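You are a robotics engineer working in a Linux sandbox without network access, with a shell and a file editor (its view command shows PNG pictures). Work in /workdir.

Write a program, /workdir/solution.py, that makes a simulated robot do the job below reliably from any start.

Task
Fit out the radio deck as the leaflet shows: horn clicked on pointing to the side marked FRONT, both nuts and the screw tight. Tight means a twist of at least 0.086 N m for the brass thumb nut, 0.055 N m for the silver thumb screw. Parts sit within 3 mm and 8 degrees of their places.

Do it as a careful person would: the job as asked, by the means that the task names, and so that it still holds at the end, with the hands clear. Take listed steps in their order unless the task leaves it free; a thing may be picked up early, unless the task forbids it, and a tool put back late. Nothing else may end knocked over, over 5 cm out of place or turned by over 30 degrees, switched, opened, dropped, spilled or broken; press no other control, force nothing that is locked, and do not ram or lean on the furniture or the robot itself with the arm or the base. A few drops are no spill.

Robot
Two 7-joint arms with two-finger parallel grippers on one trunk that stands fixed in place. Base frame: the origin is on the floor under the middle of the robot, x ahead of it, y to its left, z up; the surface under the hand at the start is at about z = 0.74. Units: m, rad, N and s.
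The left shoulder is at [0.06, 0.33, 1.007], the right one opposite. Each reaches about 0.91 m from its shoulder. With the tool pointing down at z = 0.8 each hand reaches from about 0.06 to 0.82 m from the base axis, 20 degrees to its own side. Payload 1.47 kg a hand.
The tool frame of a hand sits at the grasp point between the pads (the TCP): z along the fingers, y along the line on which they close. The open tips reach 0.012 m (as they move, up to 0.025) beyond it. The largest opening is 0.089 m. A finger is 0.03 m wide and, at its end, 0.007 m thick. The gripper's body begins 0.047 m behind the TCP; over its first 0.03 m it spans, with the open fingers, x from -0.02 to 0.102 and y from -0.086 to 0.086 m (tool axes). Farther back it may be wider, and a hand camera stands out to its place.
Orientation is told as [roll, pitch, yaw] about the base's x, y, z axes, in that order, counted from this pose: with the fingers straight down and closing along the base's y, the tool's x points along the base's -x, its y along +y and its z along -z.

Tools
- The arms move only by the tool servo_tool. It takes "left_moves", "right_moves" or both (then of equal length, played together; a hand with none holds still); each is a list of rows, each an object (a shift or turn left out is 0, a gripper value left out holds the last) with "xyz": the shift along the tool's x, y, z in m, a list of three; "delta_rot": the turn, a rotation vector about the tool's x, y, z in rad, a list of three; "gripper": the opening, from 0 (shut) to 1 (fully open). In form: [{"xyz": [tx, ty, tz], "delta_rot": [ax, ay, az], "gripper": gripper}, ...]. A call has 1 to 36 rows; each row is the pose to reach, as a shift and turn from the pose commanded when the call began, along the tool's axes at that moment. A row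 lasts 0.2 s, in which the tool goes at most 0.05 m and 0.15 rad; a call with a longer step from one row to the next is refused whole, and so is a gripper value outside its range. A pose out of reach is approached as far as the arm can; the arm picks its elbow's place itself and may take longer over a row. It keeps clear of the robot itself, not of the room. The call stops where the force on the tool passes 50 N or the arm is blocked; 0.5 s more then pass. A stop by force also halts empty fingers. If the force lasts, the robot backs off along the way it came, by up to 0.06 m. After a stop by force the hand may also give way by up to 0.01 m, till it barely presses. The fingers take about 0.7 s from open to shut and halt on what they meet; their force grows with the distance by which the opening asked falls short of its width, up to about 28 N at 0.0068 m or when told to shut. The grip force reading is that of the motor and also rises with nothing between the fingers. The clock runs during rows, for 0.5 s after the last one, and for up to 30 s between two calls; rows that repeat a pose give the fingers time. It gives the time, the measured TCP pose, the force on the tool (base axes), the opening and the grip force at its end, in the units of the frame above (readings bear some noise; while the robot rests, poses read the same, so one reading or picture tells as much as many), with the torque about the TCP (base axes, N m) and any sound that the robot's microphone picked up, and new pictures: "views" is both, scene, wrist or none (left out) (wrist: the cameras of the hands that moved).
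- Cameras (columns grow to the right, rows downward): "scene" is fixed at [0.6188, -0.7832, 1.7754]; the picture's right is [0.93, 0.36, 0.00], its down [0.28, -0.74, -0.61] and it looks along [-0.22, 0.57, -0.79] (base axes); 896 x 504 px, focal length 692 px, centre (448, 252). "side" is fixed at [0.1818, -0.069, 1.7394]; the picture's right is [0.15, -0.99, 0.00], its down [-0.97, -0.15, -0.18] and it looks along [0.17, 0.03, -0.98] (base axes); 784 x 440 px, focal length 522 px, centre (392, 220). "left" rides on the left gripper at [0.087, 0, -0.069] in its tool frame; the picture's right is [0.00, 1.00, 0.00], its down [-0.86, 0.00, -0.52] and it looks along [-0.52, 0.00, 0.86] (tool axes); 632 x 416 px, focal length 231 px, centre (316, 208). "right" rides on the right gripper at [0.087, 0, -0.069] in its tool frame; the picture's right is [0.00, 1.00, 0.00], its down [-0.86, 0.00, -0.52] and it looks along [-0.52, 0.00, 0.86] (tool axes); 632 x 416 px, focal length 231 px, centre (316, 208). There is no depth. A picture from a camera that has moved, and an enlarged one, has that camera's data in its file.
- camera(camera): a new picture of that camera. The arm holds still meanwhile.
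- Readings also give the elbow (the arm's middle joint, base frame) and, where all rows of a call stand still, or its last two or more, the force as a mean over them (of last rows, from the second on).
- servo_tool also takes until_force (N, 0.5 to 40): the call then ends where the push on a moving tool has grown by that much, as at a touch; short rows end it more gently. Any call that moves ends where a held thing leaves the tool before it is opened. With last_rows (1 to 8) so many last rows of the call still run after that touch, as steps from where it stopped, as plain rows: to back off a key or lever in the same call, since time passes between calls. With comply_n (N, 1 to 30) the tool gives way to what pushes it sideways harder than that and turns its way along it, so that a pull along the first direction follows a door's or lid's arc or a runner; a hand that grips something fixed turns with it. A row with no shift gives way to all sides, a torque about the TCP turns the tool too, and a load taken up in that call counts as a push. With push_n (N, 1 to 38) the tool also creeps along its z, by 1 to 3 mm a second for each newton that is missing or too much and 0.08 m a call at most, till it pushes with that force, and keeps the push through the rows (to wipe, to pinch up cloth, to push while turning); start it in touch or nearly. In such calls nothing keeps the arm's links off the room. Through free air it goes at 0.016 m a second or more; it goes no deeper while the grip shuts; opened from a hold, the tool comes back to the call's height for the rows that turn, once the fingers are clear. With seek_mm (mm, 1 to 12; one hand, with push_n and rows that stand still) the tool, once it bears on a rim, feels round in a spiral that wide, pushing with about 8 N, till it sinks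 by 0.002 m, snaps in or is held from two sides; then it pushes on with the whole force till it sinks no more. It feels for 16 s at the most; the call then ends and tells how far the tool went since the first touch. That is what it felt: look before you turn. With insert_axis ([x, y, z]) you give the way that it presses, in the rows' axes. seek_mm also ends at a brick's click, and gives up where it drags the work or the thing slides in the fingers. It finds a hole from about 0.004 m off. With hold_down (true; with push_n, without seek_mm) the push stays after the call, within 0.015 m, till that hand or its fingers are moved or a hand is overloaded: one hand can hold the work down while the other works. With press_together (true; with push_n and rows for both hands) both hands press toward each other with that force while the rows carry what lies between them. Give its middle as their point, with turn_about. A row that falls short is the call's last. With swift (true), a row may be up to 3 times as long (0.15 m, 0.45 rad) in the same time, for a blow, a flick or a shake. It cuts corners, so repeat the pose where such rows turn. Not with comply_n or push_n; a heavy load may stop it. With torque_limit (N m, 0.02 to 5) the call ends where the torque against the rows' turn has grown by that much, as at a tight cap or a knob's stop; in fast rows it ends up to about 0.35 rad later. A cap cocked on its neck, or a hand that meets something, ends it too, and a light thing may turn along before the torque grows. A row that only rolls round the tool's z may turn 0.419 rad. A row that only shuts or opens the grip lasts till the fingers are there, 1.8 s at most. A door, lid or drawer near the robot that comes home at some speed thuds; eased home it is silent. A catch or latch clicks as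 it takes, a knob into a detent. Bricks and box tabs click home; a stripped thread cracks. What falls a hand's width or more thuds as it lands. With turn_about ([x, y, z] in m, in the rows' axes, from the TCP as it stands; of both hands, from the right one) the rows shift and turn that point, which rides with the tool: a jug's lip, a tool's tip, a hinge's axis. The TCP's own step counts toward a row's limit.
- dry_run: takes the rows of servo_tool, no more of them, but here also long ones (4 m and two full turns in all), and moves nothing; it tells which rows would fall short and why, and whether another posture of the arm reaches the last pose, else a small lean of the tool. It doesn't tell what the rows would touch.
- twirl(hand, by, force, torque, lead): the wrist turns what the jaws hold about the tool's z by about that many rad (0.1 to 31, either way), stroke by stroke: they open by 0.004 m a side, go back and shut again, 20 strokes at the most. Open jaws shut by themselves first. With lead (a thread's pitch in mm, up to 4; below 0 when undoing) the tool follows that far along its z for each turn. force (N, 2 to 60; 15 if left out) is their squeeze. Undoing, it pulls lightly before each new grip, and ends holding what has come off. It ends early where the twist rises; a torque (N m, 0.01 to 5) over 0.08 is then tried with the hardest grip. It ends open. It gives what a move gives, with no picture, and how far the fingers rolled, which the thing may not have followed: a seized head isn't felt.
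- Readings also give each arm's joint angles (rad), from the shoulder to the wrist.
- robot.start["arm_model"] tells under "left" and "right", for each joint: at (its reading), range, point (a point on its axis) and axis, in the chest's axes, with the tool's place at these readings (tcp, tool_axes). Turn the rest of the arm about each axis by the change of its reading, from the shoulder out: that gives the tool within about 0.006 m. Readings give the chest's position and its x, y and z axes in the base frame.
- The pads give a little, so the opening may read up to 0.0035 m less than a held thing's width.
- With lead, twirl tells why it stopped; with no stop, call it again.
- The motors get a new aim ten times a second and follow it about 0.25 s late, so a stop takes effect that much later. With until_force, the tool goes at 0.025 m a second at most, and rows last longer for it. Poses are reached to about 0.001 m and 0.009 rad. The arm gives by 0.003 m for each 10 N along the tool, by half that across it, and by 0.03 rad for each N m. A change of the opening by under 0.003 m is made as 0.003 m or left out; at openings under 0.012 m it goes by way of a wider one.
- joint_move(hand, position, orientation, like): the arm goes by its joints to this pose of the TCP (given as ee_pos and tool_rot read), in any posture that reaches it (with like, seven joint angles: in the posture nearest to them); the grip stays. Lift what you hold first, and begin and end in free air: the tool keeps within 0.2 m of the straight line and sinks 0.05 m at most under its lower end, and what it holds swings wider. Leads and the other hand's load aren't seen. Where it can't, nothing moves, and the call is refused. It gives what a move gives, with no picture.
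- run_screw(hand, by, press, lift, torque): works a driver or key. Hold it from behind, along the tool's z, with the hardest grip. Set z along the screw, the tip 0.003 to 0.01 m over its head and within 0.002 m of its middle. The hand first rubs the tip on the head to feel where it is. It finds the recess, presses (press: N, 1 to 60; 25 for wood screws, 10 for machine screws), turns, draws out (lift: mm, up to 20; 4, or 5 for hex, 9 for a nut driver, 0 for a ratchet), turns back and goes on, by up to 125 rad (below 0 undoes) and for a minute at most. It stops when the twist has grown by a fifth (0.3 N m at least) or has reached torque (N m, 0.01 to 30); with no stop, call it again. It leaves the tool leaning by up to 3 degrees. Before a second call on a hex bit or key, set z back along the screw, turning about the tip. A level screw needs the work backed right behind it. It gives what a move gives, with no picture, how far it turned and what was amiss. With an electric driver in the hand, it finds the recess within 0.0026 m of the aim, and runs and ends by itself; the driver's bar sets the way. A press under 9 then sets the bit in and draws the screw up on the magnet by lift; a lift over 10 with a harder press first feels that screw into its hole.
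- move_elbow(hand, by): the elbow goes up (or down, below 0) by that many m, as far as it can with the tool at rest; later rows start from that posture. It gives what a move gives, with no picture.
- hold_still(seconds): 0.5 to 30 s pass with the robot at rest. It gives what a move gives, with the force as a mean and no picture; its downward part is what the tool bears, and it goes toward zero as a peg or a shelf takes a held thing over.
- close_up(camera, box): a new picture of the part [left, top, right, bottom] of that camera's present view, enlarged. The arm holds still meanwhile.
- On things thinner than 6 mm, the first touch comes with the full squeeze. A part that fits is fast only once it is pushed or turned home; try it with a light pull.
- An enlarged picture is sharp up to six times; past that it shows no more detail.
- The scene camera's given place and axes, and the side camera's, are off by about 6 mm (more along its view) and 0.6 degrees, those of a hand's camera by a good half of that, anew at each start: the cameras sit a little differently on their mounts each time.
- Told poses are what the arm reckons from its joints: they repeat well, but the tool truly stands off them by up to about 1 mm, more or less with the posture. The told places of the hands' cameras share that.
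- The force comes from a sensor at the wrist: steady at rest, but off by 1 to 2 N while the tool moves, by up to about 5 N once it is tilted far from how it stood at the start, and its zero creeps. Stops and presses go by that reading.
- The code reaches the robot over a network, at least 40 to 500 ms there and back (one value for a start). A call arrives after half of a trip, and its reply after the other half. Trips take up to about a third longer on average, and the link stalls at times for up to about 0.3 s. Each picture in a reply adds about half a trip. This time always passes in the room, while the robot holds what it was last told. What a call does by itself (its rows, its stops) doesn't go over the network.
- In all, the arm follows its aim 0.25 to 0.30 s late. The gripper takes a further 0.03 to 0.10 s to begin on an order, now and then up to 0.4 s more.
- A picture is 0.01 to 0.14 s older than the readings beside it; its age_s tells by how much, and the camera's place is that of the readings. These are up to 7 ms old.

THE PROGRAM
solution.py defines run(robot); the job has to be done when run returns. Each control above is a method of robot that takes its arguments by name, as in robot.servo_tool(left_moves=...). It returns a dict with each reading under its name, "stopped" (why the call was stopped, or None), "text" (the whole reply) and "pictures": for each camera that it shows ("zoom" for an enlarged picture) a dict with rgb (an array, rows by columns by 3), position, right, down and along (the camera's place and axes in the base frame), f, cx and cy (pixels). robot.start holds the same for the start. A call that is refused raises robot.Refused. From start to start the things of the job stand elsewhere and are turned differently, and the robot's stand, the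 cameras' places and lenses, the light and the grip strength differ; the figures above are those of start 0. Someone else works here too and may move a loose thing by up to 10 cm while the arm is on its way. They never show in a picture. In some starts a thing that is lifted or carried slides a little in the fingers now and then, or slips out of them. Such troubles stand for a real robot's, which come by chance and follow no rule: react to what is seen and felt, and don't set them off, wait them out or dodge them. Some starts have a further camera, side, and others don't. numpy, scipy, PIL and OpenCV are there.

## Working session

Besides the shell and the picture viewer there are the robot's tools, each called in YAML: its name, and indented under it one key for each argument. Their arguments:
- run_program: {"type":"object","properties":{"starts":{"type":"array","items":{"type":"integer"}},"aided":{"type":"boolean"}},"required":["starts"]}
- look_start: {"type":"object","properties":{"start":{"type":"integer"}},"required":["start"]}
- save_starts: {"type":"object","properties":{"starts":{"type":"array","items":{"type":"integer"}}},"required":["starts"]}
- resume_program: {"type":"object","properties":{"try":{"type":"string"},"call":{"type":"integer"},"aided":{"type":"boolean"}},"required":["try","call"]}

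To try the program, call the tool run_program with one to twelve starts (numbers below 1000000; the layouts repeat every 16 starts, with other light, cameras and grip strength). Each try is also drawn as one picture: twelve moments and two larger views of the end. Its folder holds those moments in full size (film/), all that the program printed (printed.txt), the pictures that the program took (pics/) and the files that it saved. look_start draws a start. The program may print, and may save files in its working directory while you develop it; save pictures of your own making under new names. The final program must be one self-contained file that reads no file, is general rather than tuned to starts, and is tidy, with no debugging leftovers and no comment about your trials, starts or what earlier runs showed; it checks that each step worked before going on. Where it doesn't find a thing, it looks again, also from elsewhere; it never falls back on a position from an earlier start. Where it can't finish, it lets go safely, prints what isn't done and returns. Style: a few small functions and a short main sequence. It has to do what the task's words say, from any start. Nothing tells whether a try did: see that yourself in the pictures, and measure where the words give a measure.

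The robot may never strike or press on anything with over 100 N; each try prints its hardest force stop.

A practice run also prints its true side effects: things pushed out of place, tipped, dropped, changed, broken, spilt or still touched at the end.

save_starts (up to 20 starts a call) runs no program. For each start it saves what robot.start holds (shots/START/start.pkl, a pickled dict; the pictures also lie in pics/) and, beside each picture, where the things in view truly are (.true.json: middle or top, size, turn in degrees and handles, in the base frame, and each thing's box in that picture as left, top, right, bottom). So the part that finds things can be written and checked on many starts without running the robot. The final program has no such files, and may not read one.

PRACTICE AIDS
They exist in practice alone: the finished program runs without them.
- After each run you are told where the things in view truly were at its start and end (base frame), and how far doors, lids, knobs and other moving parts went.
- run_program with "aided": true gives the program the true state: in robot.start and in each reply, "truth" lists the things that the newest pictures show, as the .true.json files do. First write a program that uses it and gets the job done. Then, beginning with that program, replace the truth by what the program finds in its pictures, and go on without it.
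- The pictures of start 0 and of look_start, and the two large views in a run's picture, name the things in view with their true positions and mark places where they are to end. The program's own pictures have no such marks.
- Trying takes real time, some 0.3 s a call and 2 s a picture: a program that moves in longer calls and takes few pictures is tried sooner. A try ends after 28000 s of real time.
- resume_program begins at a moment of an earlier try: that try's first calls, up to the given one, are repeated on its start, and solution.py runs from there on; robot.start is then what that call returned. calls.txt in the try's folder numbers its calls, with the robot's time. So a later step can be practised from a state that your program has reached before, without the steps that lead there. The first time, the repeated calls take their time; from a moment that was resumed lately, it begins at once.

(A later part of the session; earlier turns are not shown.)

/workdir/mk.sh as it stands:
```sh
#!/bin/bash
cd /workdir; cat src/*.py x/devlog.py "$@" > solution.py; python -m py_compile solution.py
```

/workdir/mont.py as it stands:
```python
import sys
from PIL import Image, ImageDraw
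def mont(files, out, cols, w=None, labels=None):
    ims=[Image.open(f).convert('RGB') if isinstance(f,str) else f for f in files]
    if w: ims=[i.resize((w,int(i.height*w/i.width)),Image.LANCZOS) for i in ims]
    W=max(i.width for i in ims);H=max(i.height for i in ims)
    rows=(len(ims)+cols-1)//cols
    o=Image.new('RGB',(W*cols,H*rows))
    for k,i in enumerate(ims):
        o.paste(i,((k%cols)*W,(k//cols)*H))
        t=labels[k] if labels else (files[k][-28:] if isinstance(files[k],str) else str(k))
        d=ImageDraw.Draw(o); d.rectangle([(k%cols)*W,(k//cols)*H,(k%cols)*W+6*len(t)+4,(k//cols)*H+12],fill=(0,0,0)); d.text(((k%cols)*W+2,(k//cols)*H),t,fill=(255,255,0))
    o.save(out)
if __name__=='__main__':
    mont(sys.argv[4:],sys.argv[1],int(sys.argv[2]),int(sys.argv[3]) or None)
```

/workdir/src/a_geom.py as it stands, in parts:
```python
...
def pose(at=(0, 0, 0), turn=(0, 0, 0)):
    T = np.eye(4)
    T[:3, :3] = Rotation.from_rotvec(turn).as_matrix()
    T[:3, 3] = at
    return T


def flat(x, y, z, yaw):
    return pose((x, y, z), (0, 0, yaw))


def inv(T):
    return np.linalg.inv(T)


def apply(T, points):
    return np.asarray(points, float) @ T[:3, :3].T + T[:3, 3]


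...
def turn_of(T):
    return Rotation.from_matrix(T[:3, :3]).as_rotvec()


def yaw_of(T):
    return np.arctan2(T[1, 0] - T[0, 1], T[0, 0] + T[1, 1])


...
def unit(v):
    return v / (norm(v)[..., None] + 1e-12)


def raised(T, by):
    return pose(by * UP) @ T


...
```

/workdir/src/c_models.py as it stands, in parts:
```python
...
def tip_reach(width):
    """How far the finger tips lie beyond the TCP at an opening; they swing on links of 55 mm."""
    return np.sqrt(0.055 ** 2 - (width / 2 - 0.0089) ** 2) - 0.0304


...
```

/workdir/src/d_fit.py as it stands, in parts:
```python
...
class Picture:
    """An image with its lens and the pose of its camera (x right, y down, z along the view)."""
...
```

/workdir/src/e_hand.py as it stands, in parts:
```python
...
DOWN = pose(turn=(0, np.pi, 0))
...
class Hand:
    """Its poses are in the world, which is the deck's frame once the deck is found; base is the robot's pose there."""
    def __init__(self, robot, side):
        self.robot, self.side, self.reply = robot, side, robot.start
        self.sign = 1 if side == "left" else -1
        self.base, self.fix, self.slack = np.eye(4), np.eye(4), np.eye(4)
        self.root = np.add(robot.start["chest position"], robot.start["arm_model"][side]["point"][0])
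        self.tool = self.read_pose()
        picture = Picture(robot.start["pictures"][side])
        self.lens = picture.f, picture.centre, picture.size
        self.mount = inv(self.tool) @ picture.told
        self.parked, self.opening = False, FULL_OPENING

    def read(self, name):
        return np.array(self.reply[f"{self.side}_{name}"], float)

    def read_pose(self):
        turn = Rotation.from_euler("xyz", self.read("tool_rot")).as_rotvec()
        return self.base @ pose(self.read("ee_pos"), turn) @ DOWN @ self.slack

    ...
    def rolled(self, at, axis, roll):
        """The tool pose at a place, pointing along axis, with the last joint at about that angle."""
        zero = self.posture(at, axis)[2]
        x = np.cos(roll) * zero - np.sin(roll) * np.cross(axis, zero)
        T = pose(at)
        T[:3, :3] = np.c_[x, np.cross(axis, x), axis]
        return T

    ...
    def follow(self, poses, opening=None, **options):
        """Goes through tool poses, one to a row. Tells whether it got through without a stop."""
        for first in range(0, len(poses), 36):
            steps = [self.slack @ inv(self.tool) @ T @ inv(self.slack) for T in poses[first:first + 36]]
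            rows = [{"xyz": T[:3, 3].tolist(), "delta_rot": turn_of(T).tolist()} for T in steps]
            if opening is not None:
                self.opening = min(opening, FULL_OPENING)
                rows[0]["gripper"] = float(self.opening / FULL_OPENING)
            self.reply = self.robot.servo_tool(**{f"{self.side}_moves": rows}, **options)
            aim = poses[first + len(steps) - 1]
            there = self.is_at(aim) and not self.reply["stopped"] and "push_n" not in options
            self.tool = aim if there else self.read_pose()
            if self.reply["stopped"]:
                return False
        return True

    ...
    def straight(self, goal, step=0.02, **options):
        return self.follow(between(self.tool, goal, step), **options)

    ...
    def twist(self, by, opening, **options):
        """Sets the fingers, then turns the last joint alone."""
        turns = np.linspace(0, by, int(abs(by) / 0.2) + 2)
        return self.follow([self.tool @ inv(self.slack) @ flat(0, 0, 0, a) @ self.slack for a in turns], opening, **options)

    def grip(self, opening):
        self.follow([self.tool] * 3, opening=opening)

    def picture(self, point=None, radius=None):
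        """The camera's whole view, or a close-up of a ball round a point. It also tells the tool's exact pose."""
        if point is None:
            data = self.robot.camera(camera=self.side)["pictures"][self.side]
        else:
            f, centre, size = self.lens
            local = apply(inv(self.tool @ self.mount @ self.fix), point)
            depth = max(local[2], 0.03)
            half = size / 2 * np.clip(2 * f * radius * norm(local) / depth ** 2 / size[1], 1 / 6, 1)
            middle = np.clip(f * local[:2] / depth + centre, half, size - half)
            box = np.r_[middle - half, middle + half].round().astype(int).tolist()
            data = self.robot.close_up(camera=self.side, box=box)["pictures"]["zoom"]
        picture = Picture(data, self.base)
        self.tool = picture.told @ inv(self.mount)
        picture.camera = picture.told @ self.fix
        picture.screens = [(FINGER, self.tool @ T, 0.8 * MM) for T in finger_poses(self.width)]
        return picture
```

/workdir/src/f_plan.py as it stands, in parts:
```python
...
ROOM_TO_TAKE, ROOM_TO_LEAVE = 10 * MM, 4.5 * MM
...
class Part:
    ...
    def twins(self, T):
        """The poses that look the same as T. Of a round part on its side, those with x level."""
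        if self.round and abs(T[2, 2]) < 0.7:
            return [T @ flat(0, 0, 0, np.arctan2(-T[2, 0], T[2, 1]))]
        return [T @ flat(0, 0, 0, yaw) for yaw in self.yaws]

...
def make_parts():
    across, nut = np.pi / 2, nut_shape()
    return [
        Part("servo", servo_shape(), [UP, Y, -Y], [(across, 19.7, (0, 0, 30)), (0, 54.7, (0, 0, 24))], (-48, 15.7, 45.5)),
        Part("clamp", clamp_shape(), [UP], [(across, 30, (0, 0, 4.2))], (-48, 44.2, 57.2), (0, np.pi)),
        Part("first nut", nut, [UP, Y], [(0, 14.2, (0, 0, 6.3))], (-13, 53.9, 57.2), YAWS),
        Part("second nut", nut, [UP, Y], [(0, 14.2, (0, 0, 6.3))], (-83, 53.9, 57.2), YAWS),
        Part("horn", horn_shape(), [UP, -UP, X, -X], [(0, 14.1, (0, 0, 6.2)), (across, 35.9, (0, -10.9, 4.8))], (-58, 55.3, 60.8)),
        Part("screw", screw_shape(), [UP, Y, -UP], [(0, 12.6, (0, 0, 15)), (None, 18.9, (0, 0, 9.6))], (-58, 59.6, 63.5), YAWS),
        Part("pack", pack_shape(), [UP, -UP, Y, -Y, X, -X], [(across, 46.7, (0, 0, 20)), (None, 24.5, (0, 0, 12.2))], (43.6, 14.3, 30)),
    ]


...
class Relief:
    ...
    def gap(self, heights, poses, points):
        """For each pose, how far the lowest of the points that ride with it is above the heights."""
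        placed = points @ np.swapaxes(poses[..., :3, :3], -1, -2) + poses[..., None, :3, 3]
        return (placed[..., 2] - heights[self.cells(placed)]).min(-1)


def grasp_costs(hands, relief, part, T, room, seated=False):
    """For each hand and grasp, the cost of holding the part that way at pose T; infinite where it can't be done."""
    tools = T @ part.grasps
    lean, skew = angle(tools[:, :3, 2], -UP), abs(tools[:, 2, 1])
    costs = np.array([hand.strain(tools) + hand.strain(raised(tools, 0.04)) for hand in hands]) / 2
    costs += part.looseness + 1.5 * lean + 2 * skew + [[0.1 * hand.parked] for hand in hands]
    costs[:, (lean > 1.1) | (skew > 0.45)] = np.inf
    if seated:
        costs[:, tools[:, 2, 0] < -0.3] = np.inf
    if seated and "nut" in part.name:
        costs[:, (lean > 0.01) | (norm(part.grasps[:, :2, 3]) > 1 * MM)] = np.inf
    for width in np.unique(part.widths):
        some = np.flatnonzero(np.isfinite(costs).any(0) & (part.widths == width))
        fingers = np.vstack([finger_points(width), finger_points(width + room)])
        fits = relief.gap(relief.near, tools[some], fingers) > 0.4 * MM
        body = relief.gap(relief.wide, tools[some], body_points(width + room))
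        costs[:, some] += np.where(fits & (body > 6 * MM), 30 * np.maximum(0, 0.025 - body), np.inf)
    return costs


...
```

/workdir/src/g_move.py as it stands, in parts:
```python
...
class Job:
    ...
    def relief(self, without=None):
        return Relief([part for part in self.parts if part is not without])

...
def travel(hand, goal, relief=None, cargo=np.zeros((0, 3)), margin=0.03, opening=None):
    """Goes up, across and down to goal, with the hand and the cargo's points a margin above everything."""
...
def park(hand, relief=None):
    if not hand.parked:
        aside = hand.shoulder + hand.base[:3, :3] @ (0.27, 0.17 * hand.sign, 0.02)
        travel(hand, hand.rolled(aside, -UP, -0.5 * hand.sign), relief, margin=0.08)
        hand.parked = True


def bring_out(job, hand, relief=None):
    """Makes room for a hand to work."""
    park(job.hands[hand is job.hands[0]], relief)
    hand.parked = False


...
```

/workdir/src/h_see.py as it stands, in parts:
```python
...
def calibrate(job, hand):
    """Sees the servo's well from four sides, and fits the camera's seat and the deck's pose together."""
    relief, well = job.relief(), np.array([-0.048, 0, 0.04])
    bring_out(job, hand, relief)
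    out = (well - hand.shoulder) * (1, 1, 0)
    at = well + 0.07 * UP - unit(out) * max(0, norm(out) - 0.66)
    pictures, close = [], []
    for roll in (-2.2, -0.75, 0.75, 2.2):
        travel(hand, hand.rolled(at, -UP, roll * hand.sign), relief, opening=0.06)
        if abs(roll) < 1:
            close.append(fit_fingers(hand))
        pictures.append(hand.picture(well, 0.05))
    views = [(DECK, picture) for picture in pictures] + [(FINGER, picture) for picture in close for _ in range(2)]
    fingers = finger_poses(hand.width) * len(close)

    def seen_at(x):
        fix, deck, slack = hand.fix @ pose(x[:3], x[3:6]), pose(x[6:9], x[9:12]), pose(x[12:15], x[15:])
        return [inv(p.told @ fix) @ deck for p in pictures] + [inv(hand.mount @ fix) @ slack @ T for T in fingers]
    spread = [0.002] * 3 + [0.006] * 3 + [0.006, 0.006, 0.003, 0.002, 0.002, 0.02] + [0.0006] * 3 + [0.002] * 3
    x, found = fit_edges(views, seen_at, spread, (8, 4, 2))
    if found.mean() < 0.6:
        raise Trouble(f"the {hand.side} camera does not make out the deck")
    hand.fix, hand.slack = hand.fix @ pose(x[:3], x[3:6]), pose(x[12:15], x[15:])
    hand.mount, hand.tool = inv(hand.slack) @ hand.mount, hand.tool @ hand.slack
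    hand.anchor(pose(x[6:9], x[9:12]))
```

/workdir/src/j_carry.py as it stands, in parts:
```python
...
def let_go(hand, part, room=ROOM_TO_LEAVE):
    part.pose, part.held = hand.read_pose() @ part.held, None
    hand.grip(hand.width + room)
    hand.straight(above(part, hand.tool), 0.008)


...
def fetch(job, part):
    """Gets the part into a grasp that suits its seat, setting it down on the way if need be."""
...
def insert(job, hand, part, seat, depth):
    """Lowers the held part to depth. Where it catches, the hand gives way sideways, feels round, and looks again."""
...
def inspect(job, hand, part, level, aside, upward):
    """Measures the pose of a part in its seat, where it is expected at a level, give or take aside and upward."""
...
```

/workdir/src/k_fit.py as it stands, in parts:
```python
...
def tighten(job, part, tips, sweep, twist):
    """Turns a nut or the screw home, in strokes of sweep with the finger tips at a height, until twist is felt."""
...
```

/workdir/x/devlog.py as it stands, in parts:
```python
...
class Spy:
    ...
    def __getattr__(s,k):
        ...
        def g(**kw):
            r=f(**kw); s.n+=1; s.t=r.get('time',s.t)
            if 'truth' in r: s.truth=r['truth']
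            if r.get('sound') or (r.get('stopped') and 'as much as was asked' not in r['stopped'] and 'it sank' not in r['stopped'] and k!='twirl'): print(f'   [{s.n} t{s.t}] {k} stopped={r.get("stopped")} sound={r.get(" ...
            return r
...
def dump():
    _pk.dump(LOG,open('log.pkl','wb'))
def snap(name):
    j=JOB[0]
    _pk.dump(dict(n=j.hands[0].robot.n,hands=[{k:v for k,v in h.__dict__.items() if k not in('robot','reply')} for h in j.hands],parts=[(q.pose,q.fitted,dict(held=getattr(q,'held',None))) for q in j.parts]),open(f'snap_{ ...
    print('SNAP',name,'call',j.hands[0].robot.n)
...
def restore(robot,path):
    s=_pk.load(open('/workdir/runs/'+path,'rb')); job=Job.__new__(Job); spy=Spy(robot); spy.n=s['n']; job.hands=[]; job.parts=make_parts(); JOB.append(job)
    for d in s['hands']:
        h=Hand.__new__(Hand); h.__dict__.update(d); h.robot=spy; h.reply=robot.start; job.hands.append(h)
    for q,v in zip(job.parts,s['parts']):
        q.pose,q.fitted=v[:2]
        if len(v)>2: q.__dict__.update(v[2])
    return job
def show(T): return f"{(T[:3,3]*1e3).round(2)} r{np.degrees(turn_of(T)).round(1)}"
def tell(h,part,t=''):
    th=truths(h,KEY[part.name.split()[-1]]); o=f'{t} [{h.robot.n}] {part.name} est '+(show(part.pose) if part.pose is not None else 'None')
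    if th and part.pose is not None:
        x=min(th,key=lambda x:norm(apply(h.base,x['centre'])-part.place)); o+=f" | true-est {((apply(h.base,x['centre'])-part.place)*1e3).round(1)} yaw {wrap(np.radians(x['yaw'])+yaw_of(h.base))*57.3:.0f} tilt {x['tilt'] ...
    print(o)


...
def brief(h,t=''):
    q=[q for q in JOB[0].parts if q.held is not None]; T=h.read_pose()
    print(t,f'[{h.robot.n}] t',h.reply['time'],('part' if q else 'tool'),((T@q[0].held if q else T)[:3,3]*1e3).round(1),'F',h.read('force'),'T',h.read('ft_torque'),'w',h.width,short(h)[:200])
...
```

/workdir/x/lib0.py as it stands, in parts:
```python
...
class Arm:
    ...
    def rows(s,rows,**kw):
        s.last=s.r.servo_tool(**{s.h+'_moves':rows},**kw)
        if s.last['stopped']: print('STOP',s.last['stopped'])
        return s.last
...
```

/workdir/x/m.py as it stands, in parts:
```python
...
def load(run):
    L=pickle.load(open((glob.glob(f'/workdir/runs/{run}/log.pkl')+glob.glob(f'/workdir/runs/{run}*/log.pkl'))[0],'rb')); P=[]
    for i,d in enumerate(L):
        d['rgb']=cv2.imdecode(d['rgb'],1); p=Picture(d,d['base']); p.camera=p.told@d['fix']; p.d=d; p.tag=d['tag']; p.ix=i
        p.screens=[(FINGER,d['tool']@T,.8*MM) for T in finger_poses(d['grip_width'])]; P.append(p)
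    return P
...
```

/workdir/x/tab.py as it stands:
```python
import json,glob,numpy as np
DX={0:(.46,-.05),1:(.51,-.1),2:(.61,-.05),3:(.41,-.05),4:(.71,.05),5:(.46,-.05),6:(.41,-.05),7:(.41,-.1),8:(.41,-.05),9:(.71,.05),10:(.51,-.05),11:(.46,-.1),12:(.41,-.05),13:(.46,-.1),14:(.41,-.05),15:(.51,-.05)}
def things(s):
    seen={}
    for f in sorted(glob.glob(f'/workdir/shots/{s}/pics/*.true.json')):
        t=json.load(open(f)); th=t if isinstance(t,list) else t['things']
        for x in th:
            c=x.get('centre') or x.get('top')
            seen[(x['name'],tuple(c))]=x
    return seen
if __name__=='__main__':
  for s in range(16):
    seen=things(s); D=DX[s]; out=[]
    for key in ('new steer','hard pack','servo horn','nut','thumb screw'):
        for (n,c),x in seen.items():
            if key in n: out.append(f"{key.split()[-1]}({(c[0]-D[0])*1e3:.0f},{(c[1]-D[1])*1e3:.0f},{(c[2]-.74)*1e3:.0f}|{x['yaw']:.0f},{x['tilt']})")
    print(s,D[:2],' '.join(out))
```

View /workdir/v/a.png

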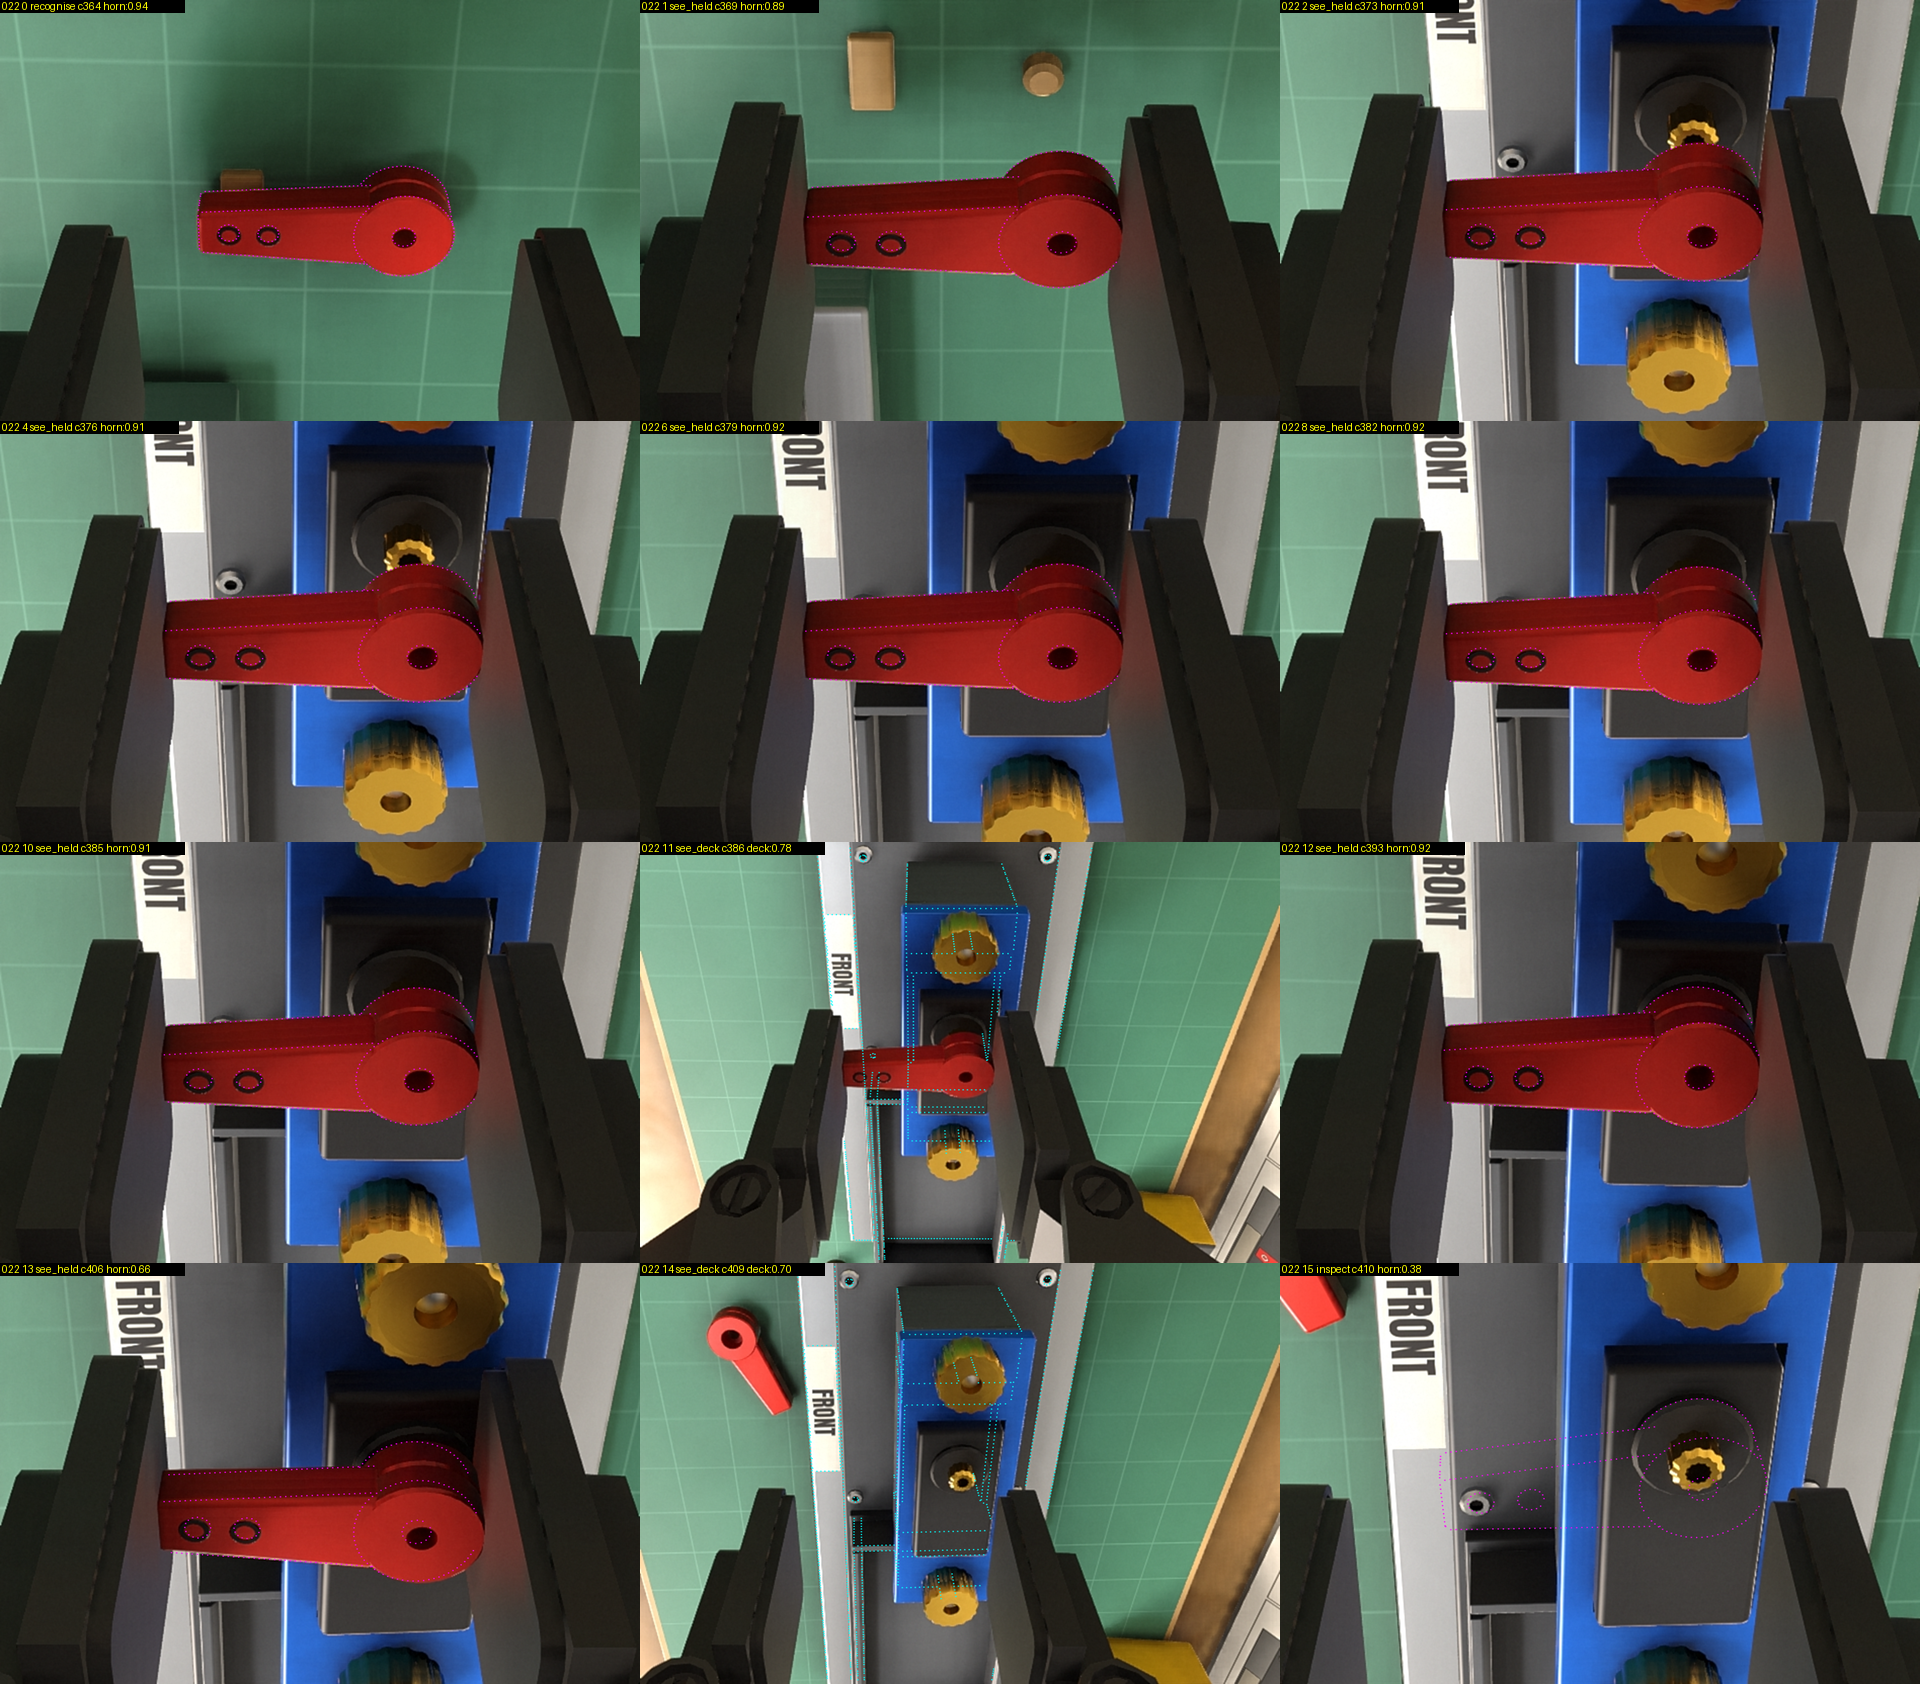

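```bash
cd /workdir; cat x/off.py; python - <<'EOF'
exec(open('/workdir/x/off.py').read())
np.set_printoptions(precision=4,suppress=True,linewidth=200)
L=pickle.load(open('runs/019_start0/log.pkl','rb')); d=L[1]
s=pickle.load(open('runs/018_start0/snap_in_horn.pkl','rb')); h=s['hands'][1]
print('slack',h['slack'][:3,3]*1e3,turn_of(h['slack']))
ee=pose((0.4602,0.0097,0.8343),Rotation.from_euler('xyz',[0.012,0.019,-3.138]).as_rotvec())@DOWN
p=Picture(dict(d,rgb=np.zeros((4,4,3))))
print('mount now',(inv(ee)@p.told)[:3,3]*1e3,turn_of(inv(ee)@p.told))
m0=h['slack']@h['mount']; print('mount0',m0[:3,3]*1e3,turn_of(m0))
st=pickle.load(open('shots/0/start.pkl','rb'))
for side in ('left','right'):
    e=pose(st[side+'_ee_pos'],Rotation.from_euler('xyz',st[side+'_tool_rot']).as_rotvec())@DOWN
    q=Picture(st['pictures'][side]); print(side,(inv(e)@q.told)[:3,3]*1e3,turn_of(inv(e)@q.told))
print('fix',h['fix'][:3,3]*1e3,turn_of(h['fix']))
EOF
```

```text
import pickle,sys,glob,time,os
sys.path.insert(0,'/workdir'); sys.path.insert(0,'/workdir/x')
for f in sorted(glob.glob('/workdir/src/*.py')): exec(compile(open(f).read(),f,'exec'))
from mont import mont
from PIL import Image
np.set_printoptions(precision=4,suppress=True,linewidth=200)
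def draw(shape,p,T,sc=2,col=(255,0,255),im=None):
    if im is None: im=cv2.resize(p.rgb,None,fx=sc,fy=sc,interpolation=cv2.INTER_CUBIC)
    _,uv,_=visible_edges(shape,p,inv(p.camera)@T)
    for u,v in uv: cv2.circle(im,(int(((u+.5)*sc-.5)*16),int(((v+.5)*sc-.5)*16)),12,col,-1,cv2.LINE_AA,4)
    return im
class Fake:
    def __init__(s,n): s.start=pickle.load(open(f'/workdir/shots/{n}/start.pkl','rb'))
KEY={'servo':'new steer','clamp':'servo clamp','nut':'thumb nut','horn':'servo horn','screw':'thumb screw','pack':'hard pack'}
def truth_pose(part,x,W):
    """rough pose in the deck frame from a truth entry (tilt direction unknown)"""
    R=flat(0,0,0,np.radians(x['yaw']))
    if x['tilt']>60: R=R@pose(turn=(np.pi/2,0,0))
    T=pose(x['centre'])@R@pose(-part.middle)
    return W@T
slack [ 0.4107 -0.3642  0.0154] [ 0.0002 -0.      0.0001]
mount now [ 86.1493   0.8467 -70.1708] [-0.4247 -0.4278  1.53  ]
mount0 [ 87.   -0.4 -70.3] [-0.425  -0.4254  1.5294]
left [ 85.8998   0.034  -68.9002] [-0.4267 -0.426   1.5304]
right [ 87.   -0.4 -70.3] [-0.425  -0.4254  1.5294]
fix [-1.7192 -0.6896 -8.8072] [-0.0006  0.003  -0.0079]
```

```bash
cd /workdir; cat > x/e8.py <<'EOF'
def run(robot):
    job=Job(robot); rows=[]
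    for hand in job.hands:
        bring_out(job,hand)
        for x,y,roll,lean in [(.45,0,-2.2,0),(.45,0,-.75,0),(.45,0,.75,0),(.45,0,2.2,0),(.3,.2,0,0),(.65,0,0,0),(.65,0,2,0),(.5,-.1,0,.5)]:
            travel(hand,hand.rolled(np.array([x,y*hand.sign,1.0]),unit(np.array([lean,0,-1.])),roll))
            r=robot.close_up(camera=hand.side,box=[200,100,400,232]); p=Picture(r['pictures']['zoom'])
            e=hand.read_pose(); m=inv(e)@p.told
            if not rows: print([k for k in r if k!='text'],r['text'])
            d=p.told[:3,3]-apply(e,(.087,0,-.069))
            print(hand.side,x,y,roll,'yaw %.2f'%yaw_of(e@DOWN),(m[:3,3]*1e3).round(2),turn_of(m).round(4),'world',(d*1e3).round(2)); rows.append(m)
EOF
./mk.sh x/e8.py
```

```text
(no output)
```

run_program:
  starts: [0]

```text
start 0: the program ran to its end; ended at 142 s after 84 calls; force stops 0; side effects: none; picture: runs/023_start0/film.png
truly, at the start (base frame, m): new steering servo middle [0.325, -0.147, 0.766], turned -177.0 degrees; blue servo clamp middle [0.505, 0.166, 0.76], turned -90.0 degrees; yellow hard pack middle [0.55, -0.174, 0.762], turned 82.0 degrees; brass thumb nut middle [0.415, 0.22, 0.754], turned -90.0 degrees; brass thumb nut middle [0.414, 0.149, 0.754], turned 91.0 degrees; red servo horn middle [0.511, 0.085, 0.754], turned -90.0 degrees; silver thumb screw middle [0.398, -0.248, 0.756], turned 48.0 degrees; radio deck middle [0.46, -0.05, 0.778], turned -90.0 degrees; green parts board middle [0.46, -0.05, 0.749], turned -90.0 degrees; yellow tool chest middle [0.455, 0.365, 0.764], turned -90.0 degrees; radio deck leaflet middle [0.697, -0.101, 0.873], turned -90.0 degrees; beige tent roll middle [0.362, 0.37, 0.761], turned -90.0 degrees; white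 cool box lid middle [0.535, 0.38, 0.757], turned -90.0 degrees; red fire extinguisher middle [0.46, 0.435, 0.774], turned -90.0 degrees; green jerry can middle [0.375, 0.448, 0.774], turned -90.0 degrees
truly, at the end (base frame, m): new steering servo middle [0.325, -0.147, 0.766], turned -177.0 degrees; blue servo clamp middle [0.505, 0.166, 0.76], turned -90.0 degrees; yellow hard pack middle [0.55, -0.174, 0.762], turned 82.0 degrees; brass thumb nut middle [0.415, 0.22, 0.754], turned -90.0 degrees; brass thumb nut middle [0.414, 0.149, 0.754], turned 91.0 degrees; red servo horn middle [0.511, 0.085, 0.754], turned -90.0 degrees; silver thumb screw middle [0.398, -0.248, 0.756], turned 48.0 degrees; red jerry can middle [0.375, 0.5, 0.774], turned -90.0 degrees; green jerry can middle [0.375, 0.448, 0.774], turned -90.0 degrees; radio deck middle [0.46, -0.05, 0.778], turned -90.0 degrees; white gas bottle middle [0.46, 0.498, 0.772], turned -90.0 degrees; red fire extinguisher middle [0.46, 0.435, 0.774], turned -90.0 degrees; beige tent roll middle [0.362, 0.37, 0.761], turned -90.0 degrees; green parts board middle [0.46, -0.05, 0.749], turned -90.0 degrees; yellow tool chest middle [0.455, 0.365, 0.764], turned -90.0 degrees; radio deck leaflet middle [0.697, -0.101, 0.873], turned -90.0 degrees
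['stopped', '3.15 times; it has an f, cx and cy of its own', 'pictures'] 3.15 times; it has an f, cx and cy of its own
left 0.45 0 -2.2 yaw 0.24 [ 85.87  -0.45 -68.77] [-0.4264 -0.4255  1.5298] world [ 1.21 -0.17 -0.23]
left 0.45 0 -0.75 yaw 1.69 [ 86.97  -0.81 -68.8 ] [-0.4272 -0.427   1.5287] world [ 0.8   0.12 -0.2 ]
left 0.45 0 0.75 yaw -3.10 [ 87.54   0.08 -68.88] [-0.4256 -0.4276  1.5294] world [ 0.54 -0.06 -0.13]
left 0.45 0 2.2 yaw -1.64 [ 86.64   0.64 -69.03] [-0.4246 -0.4252  1.5305] world [ 0.61 -0.41  0.04]
left 0.3 0.2 0 yaw 2.65 [ 87.22  -0.14 -69.  ] [-0.4264 -0.4269  1.5302] world [0.26 0.02 0.  ]
left 0.65 0 0 yaw 2.64 [ 87.4   -0.22 -68.91] [-0.4254 -0.4254  1.5295] world [ 0.45 -0.   -0.09]
left 0.65 0 2 yaw -1.65 [ 86.89   1.01 -68.56] [-0.424  -0.4264  1.5297] world [ 1.   -0.19 -0.43]
left 0.5 -0.1 0 yaw 2.02 [ 86.73  -0.36 -68.67] [-0.4254 -0.4262  1.5298] world [ 0.33  0.4  -0.2 ]
right 0.45 0 -2.2 yaw 1.64 [ 87.31   0.79 -70.3 ] [-0.4266 -0.426   1.5307] world [-0.76 -0.36  1.3 ]
right 0.45 0 -0.75 yaw 3.10 [ 85.97   0.65 -70.27] [-0.4254 -0.4257  1.529 ] world [-1.06 -0.6   1.27]
right 0.45 0 0.75 yaw -1.69 [ 85.8   -0.53 -70.33] [-0.4257 -0.4255  1.5283] world [-0.67 -1.13  1.33]
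right 0.45 0 2.2 yaw -0.24 [ 87.2   -0.62 -70.2 ] [-0.4257 -0.4258  1.5289] world [-0.34 -0.56  1.2 ]
right 0.3 0.2 0 yaw -2.64 [ 85.65   0.2  -70.07] [-0.4242 -0.4262  1.5293] world [-1.08 -0.83  1.07]
right 0.65 0 0 yaw -2.63 [ 85.58   0.44 -70.34] [-0.4254 -0.4265  1.5301] world [-1.02 -1.08  1.35]
right 0.65 0 2 yaw -0.63 [ 86.62  -0.84 -70.07] [-0.4242 -0.4251  1.5304] world [-0.19 -0.9   1.07]
right 0.5 -0.1 0 yaw -2.01 [ 85.92   0.19 -70.56] [-0.4257 -0.4267  1.5288] world [-0.95 -1.06  1.26]
```

```bash
cd /workdir; python - <<'EOF'
p='src/e_hand.py'; s=open(p).read()
s=s.replace("self.base, self.fix, self.slack = np.eye(4), np.eye(4), np.eye(4)","self.base, self.fix, self.drift = np.eye(4), np.eye(4), np.zeros(3)")
s=s.replace("""return self.base @ pose(self.read("ee_pos"), turn) @ DOWN @ self.slack""","""return self.base @ pose(self.read("ee_pos") + self.drift, turn) @ DOWN""")
s=s.replace("steps = [self.slack @ inv(self.tool) @ T @ inv(self.slack) for T in poses[first:first + 36]]","steps = [inv(self.tool) @ T for T in poses[first:first + 36]]")
s=s.replace("[self.tool @ inv(self.slack) @ flat(0, 0, 0, a) @ self.slack for a in turns]","[self.tool @ flat(0, 0, 0, a) for a in turns]")
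s=s.replace("""        self.tool = picture.told @ inv(self.mount)
""","""        self.tool = picture.told @ inv(self.mount)
        self.drift = apply(inv(self.base), self.tool[:3, 3]) - self.read("ee_pos")
""")
open(p,'w').write(s)
p='src/h_see.py'; s=open(p).read()
s=s.replace("""    hand.fix, hand.slack = hand.fix @ pose(x[:3], x[3:6]), pose(x[12:15], x[15:])
    hand.mount, hand.tool = inv(hand.slack) @ hand.mount, hand.tool @ hand.slack
""","""    hand.fix, slack = hand.fix @ pose(x[:3], x[3:6]), pose(x[12:15], x[15:])
    hand.mount, hand.tool = inv(slack) @ hand.mount, hand.tool @ slack
""")
open(p,'w').write(s)
p='src/f_plan.py'; s=open(p).read()
s=s.replace("(-58, 55.3, 60.8)","(-58, 57.5, 60.8)")
s=s.replace("""    for width in np.unique(part.widths):""","""    if seated and part.name == "horn":
        costs[:, part.widths > part.widths[0]] = np.inf
    for width in np.unique(part.widths):""")
open(p,'w').write(s)
p='x/devlog.py'; s=open(p).read()
s=s.replace("h=Hand.__new__(Hand); h.__dict__.update(d);","h=Hand.__new__(Hand); h.drift=np.zeros(3); h.__dict__.update(d);")
open(p,'w').write(s)
EOF
cat > x/e7.py <<'EOF'
def run(robot):
    job=restore(robot,'018_start0/snap_nuts.pkl'); hand=job.hands[1]
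    try:
        servo=job.parts[0]
        for p in job.parts[4:6]: p.seat[:2,3]=apply(servo.pose,(-.01,0,.044))[:2]
        part=job.parts[4]
        hand,goal=fetch(job,part); print(part.name,hand.side,'held',show(part.held),hand.width)
        insert(job,hand,part,goal,.0592); tell(hand,part,'in'); snap('in_horn')
        let_go(hand,part); brief(hand); inspect(job,hand,part,.058,.0005,.003); tell(hand,part,'inspect'); snap('on_horn')
        T=hand.tool.copy(); T[:3,3]=(*part.seat[:2,3],.0685+tip_reach(0))
        hand.grip(0); hand.straight(T); hand.straight(raised(T,-.008),.002,until_force=2)
        for f in (5,8,12,16,22,30):
            hand.follow([hand.tool]*8,push_n=f,comply_n=1); print('  tips',hand.read_pose()[2,3]-tip_reach(0))
            if 'click' in hand.reply['text']: print(hand.reply['text']); break
        hand.straight(raised(hand.tool,.035),.01); hand.grip(.025)
        inspect(job,hand,part,.0553,.0005,.003); tell(hand,part,'inspect'); snap('horn')
    finally: dump()
EOF
./mk.sh x/e7.py
```

```text
(no output)
```

resume_program:
  try: "018_start0"
  call: 360
  aided: true

```text
start 0: the program ran to its end; ended at 765 s after 44 calls; force stops 0; side effects: none; picture: runs/024_start0/film.png
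truly, at the start (base frame, m): new steering servo middle [0.325, -0.147, 0.766], turned -177.0 degrees; blue servo clamp middle [0.505, 0.166, 0.76], turned -90.0 degrees; yellow hard pack middle [0.55, -0.174, 0.762], turned 82.0 degrees; brass thumb nut middle [0.415, 0.22, 0.754], turned -90.0 degrees; brass thumb nut middle [0.414, 0.149, 0.754], turned 91.0 degrees; red servo horn middle [0.511, 0.085, 0.754], turned -90.0 degrees; silver thumb screw middle [0.398, -0.248, 0.756], turned 48.0 degrees; radio deck middle [0.46, -0.05, 0.778], turned -90.0 degrees; green parts board middle [0.46, -0.05, 0.749], turned -90.0 degrees; yellow tool chest middle [0.455, 0.365, 0.764], turned -90.0 degrees; radio deck leaflet middle [0.697, -0.101, 0.873], turned -90.0 degrees; beige tent roll middle [0.362, 0.37, 0.761], turned -90.0 degrees; white cool box lid middle [0.535, 0.38, 0.757], turned -90.0 degrees; red fire extinguisher middle [0.46, 0.435, 0.774], turned -90.0 degrees; green jerry can middle [0.375, 0.448, 0.774], turned -90.0 degrees
truly, at the end (base frame, m): new steering servo middle [0.459, -0.001, 0.788], turned -90.0 degrees; blue servo clamp middle [0.46, -0.001, 0.797], turned -90.0 degrees; yellow hard pack middle [0.551, -0.174, 0.762], turned 82.0 degrees; brass thumb nut middle [0.46, -0.036, 0.804], turned -108.0 degrees; brass thumb nut middle [0.459, 0.034, 0.804], turned 92.0 degrees; red servo horn middle [0.448, 0.009, 0.81], turned -90.0 degrees; silver thumb screw middle [0.398, -0.248, 0.756], turned 48.0 degrees; radio deck middle [0.46, -0.049, 0.778], turned -89.0 degrees; green parts board middle [0.461, -0.05, 0.749], turned -90.0 degrees; radio deck leaflet middle [0.697, -0.101, 0.873], turned -90.0 degrees; red jerry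 can middle [0.375, 0.5, 0.774], turned -90.0 degrees; green jerry can middle [0.375, 0.448, 0.774], turned -90.0 degrees; white gas bottle middle [0.46, 0.498, 0.772], turned -90.0 degrees; red fire extinguisher middle [0.46, 0.435, 0.774], turned -90.0 degrees; beige tent roll middle [0.362, 0.37, 0.761], turned -90.0 degrees; yellow tool chest middle [0.455, 0.365, 0.764], turned -90.0 degrees
    until_force [366] t 726.8 tool [-133.4   64.7   26.8] F [0.4 0.3 0. ] T [-0.04  0.08 -0.03] w 0.0235 
horn right held [-0.52 -0.   27.34] r[126.6 127.5   0.5] 0.014
    until_force [386] t 741.2 part [-58.2  -0.   57.7] F [-0.1  0.1  0.5] T [-0.04  0.01 -0.04] w 0.014 stopped in row 3 (right hand): touch
in [387] horn est [-58.57   0.17  57.78] r[ 0.   0.2 -0.1] | true-est [-1.5  0.4 -0.7] yaw 1 tilt 1
SNAP in_horn call 387
 [389] t 744.5 tool [-58.4  -0.2 106.6] F [0.4 0.5 0. ] T [-0.08  0.07 -0.04] w 0.0187 
inspect [391] horn est [-58.04  -0.2   58.15] r[ 0.4  0.  -0.7] | true-est [-0.6  0.3 -1.1] yaw -1 tilt 6
SNAP on_horn call 391
    until_force [394] t 748.6 tool [-58.6   0.4  88.6] F [0.4 0.2 0.6] T [-0.04  0.06 -0.03] w 0.0 stopped in row 4 (right hand): touch
    push_n,comply_n [395] t 750.9 tool [-58.7   0.5  88.5] F [ 0.2 -0.4  5. ] T [-0.05  0.06 -0.03] w 0.0 
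  tips 0.06466903215980246
    push_n,comply_n [396] t 753.1 tool [-58.7   0.5  88.4] F [-0.1  0.3  7.4] T [-0.07  0.08 -0.04] w 0.0 
  tips 0.06456903223160892
    push_n,comply_n [397] t 755.3 tool [-58.8   0.5  88.3] F [-0.7 -0.8 11.9] T [-0.06  0.08 -0.03] w 0.0 
  tips 0.06446903939703963
    push_n,comply_n [398] t 757.5 tool [-58.9   0.5  88.2] F [-0.6 -0.1 16.2] T [-0.06  0.12 -0.03] w 0.0 
  tips 0.06436904656247033
    push_n,comply_n [399] t 759.7 tool [-58.9   0.4  87.1] F [ 0.  -0.2 21.9] T [-0.11  0.11 -0.04] w 0.0 heard: snap
  tips 0.06326916698090457
    push_n,comply_n [400] t 762.0 tool [-59.    0.6  87.1] F [ 0.9  0.  30.1] T [-0.1   0.14 -0.04] w 0.0 
  tips 0.06326893481740525
inspect [404] horn est [-58.08  -0.01  56.54] r[-0.3  0.  -0.4] | true-est [-0.6  0.3 -0.5] yaw -0 tilt 0
SNAP horn call 404
```

```bash
cd /workdir; cat > x/e7.py <<'EOF'
def run(robot):
    job=restore(robot,'024_start0/snap_horn.pkl'); hand=job.hands[1]
    try:
        horn=job.parts[4]; part=job.parts[5]; part.seat[:2,3]=horn.pose[:2,3]; part.entry=.064
        hand,goal=fetch(job,part); print(part.name,hand.side,'held',show(part.held),hand.width); snap('held_screw')
        insert(job,hand,part,goal,.0615); tell(hand,part,'in'); snap('in_screw')
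        let_go(hand,part); brief(hand); inspect(job,hand,part,.0596,.0005,.003); tell(hand,part,'inspect'); snap('on_screw')
        t0=_time.time(); hand=tighten(job,part,.0655,2.6,.08); print('real',_time.time()-t0)
        inspect(job,hand,part,.0561,.0005,.003); tell(hand,part,'inspect'); inspect(job,hand,horn,.0561,.0005,.003); tell(hand,horn,'inspect'); snap('screw')
        part=job.parts[6]
        hand,goal=fetch(job,part); print(part.name,hand.side,'held',show(part.held),hand.width); snap('held_pack')
        insert(job,hand,part,goal,.018); tell(hand,part,'in')
        let_go(hand,part); brief(hand); inspect(job,hand,part,.0143,.002,.003); tell(hand,part,'inspect')
        for h in job.hands: park(h,job.relief())
    finally: dump()
EOF
sed -i "s/if r.get('sound') or (r.get('stopped')/if 'heard' in r.get('text',''): print(f'   [{s.n}]',[l for l in r['text'].split('\\\\n') if 'heard' in l])\n            if (r.get('stopped')/; s/ sound={r.get(\"sound\")}//" x/devlog.py; grep -n "heard" -A1 x/devlog.py; ./mk.sh x/e7.py
```

```text
38:            if 'heard' in r.get('text',''): print(f'   [{s.n}]',[l for l in r['text'].split('\n') if 'heard' in l])
39-            if (r.get('stopped') and 'as much as was asked' not in r['stopped'] and 'it sank' not in r['stopped'] and k!='twirl'): print(f'   [{s.n} t{s.t}] {k} stopped={r.get("stopped")}')
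```

resume_program:
  try: "024_start0"
  call: 404
  aided: true

```text
start 0: the program crashed; ended at 765 s after 0 calls; force stops 0; side effects: none; picture: runs/025_start0/film.png
truly, at the start (base frame, m): new steering servo middle [0.325, -0.147, 0.766], turned -177.0 degrees; blue servo clamp middle [0.505, 0.166, 0.76], turned -90.0 degrees; yellow hard pack middle [0.55, -0.174, 0.762], turned 82.0 degrees; brass thumb nut middle [0.415, 0.22, 0.754], turned -90.0 degrees; brass thumb nut middle [0.414, 0.149, 0.754], turned 91.0 degrees; red servo horn middle [0.511, 0.085, 0.754], turned -90.0 degrees; silver thumb screw middle [0.398, -0.248, 0.756], turned 48.0 degrees; radio deck middle [0.46, -0.05, 0.778], turned -90.0 degrees; green parts board middle [0.46, -0.05, 0.749], turned -90.0 degrees; yellow tool chest middle [0.455, 0.365, 0.764], turned -90.0 degrees; radio deck leaflet middle [0.697, -0.101, 0.873], turned -90.0 degrees; beige tent roll middle [0.362, 0.37, 0.761], turned -90.0 degrees; white cool box lid middle [0.535, 0.38, 0.757], turned -90.0 degrees; red fire extinguisher middle [0.46, 0.435, 0.774], turned -90.0 degrees; green jerry can middle [0.375, 0.448, 0.774], turned -90.0 degrees
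truly, at the end (base frame, m): new steering servo middle [0.459, -0.001, 0.788], turned -90.0 degrees; blue servo clamp middle [0.46, -0.001, 0.797], turned -90.0 degrees; yellow hard pack middle [0.551, -0.174, 0.762], turned 82.0 degrees; brass thumb nut middle [0.46, -0.036, 0.804], turned -108.0 degrees; brass thumb nut middle [0.459, 0.034, 0.804], turned 92.0 degrees; red servo horn middle [0.448, 0.009, 0.81], turned -90.0 degrees; silver thumb screw middle [0.398, -0.248, 0.756], turned 48.0 degrees; radio deck middle [0.46, -0.049, 0.778], turned -89.0 degrees; green parts board middle [0.461, -0.05, 0.749], turned -90.0 degrees; radio deck leaflet middle [0.697, -0.101, 0.873], turned -90.0 degrees; red jerry can middle [0.375, 0.5, 0.774], turned -90.0 degrees; green jerry can middle [0.375, 0.448, 0.774], turned -90.0 degrees; white gas bottle middle [0.46, 0.498, 0.772], turned -90.0 degrees; red fire extinguisher middle [0.46, 0.435, 0.774], turned -90.0 degrees; beige tent roll middle [0.362, 0.37, 0.761], turned -90.0 degrees; yellow tool chest middle [0.455, 0.365, 0.764], turned -90.0 degrees
Traceback (most recent call last):
  File "solution.py", line 1378, in run
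    hand,goal=fetch(job,part); print(part.name,hand.side,'held',show(part.held),hand.width); snap('held_screw')
              ~~~~~^^^^^^^^^^
  File "solution.py", line 1225, in fetch
    hand, grasp, goal, seated = approach(job, part)
                                ~~~~~~~~^^^^^^^^^^^
  File "solution.py", line 1144, in approach
    hand, grasp, goal, seated = plan(job.hands, job.relief(without=part), part)
                                ~~~~^^^^^^^^^^^^^^^^^^^^^^^^^^^^^^^^^^^^^^^^^^^
  File "solution.py", line 816, in plan
    raise Trouble("no hand has a clear way to take it")
<run_path>.Trouble: no hand has a clear way to take it
```

```bash
cd /workdir; cat x/t1.py | head -40; cat > x/t4.py <<'EOF'
exec(open('/workdir/x/off.py').read())
def restore(path):
    s=pickle.load(open('/workdir/runs/'+path,'rb')); job=Job.__new__(Job); job.hands=[]; job.parts=make_parts()
    for d in s['hands']:
        h=Hand.__new__(Hand); h.__dict__.update(d); job.hands.append(h)
    for q,v in zip(job.parts,s['parts']): q.pose,q.fitted=v[:2]
    return job
def show(T): return f"{(T[:3,3]*1e3).round(2)} r{np.degrees(turn_of(T)).round(1)}"
if __name__=='__main__':
    job=restore('024_start0/snap_horn.pkl')
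    for p in job.parts: print(p.name,show(p.pose))
    part=job.parts[5]; relief=job.relief(without=part)
    here=np.array([grasp_costs(job.hands,relief,part,T,ROOM_TO_TAKE) for T in part.twins(part.pose)])
    ahead=np.array([grasp_costs(job.hands,relief,part,T,ROOM_TO_LEAVE,True) for T in part.twins(part.seat)])
    print(here.min(),ahead.min(),np.isfinite(here).sum(),np.isfinite(ahead).sum(), relief.gap(relief.low,part.pose,part.shape.points))
EOF
python x/t4.py
```

```text
exec(open('x/off.py').read())
from tab import things,DX
for s in range(16):
    r=Fake(s); H=[Hand(r,k) for k in('left','right')]; D=flat(*DX[s],.75,-np.pi/2)
    for h in H: h.anchor(D)
    t=time.time(); parts=make_parts(); th=list(things(s).values())
    for p in parts:
        x=[x for x in th if KEY[p.name.split()[-1]] in x['name']][0]; th.remove(x); p.pose=truth_pose(p,x,inv(D))
        if x['tilt']<60 and x['tilt']>3: p.pose=raised(p.pose,.004 if p.name!='horn' else .002)
    out=[]
    for p in parts:
        rel=Relief([q for q in parts if q is not p]); o=p.name[:5]+':'
        for k in range(4):
            try: h,g,goal,seat=plan(H,rel,p)
            except Trouble as e: o+='FAIL'; break
            a,b=p.pose@p.grasps[g],goal@p.grasps[g]
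            sp=PAD_SPOTS[g%len(PAD_SPOTS)]*1e3
            o+=f"{h.side[0]}{np.degrees(angle(a[:3,2],-UP)):.0f}/{np.degrees(angle(b[:3,2],-UP)):.0f}({sp[0]:.0f},{sp[1]:.0f}){'u' if b[2,0]>.1 else 'd' if b[2,0]<-.1 else ''}"
            p.pose=goal
            if seat: break
            o+=f">{(p.place[:2]*1e3).round()}>"
        if 'nut' in p.name: p.pose=raised(p.pose,-.0063)
        out.append(o)
    print(s,' '.join(out),'%.1fs'%(time.time()-t))
servo [-48.08   0.13  15.7 ] r[0.  0.  0.6]
clamp [-48.49   0.8   44.88] r[-0.3 -0.6  0.1]
first nut [-12.97   0.01  49.33] r[  0.1   0.  -45.1]
second nut [-83.04   0.09  49.11] r[-0.1  0.  75.1]
horn [-58.08  -0.01  56.54] r[-0.3  0.  -0.4]
screw [204.17 -54.87   6.24] r[ 85.5 -33.1 -33.1]
pack [123.99  90.55  -0.36] r[  0.   -0.  172.6]
1.0835744925038102 0.2559342834506724 66 3140 0.0
```

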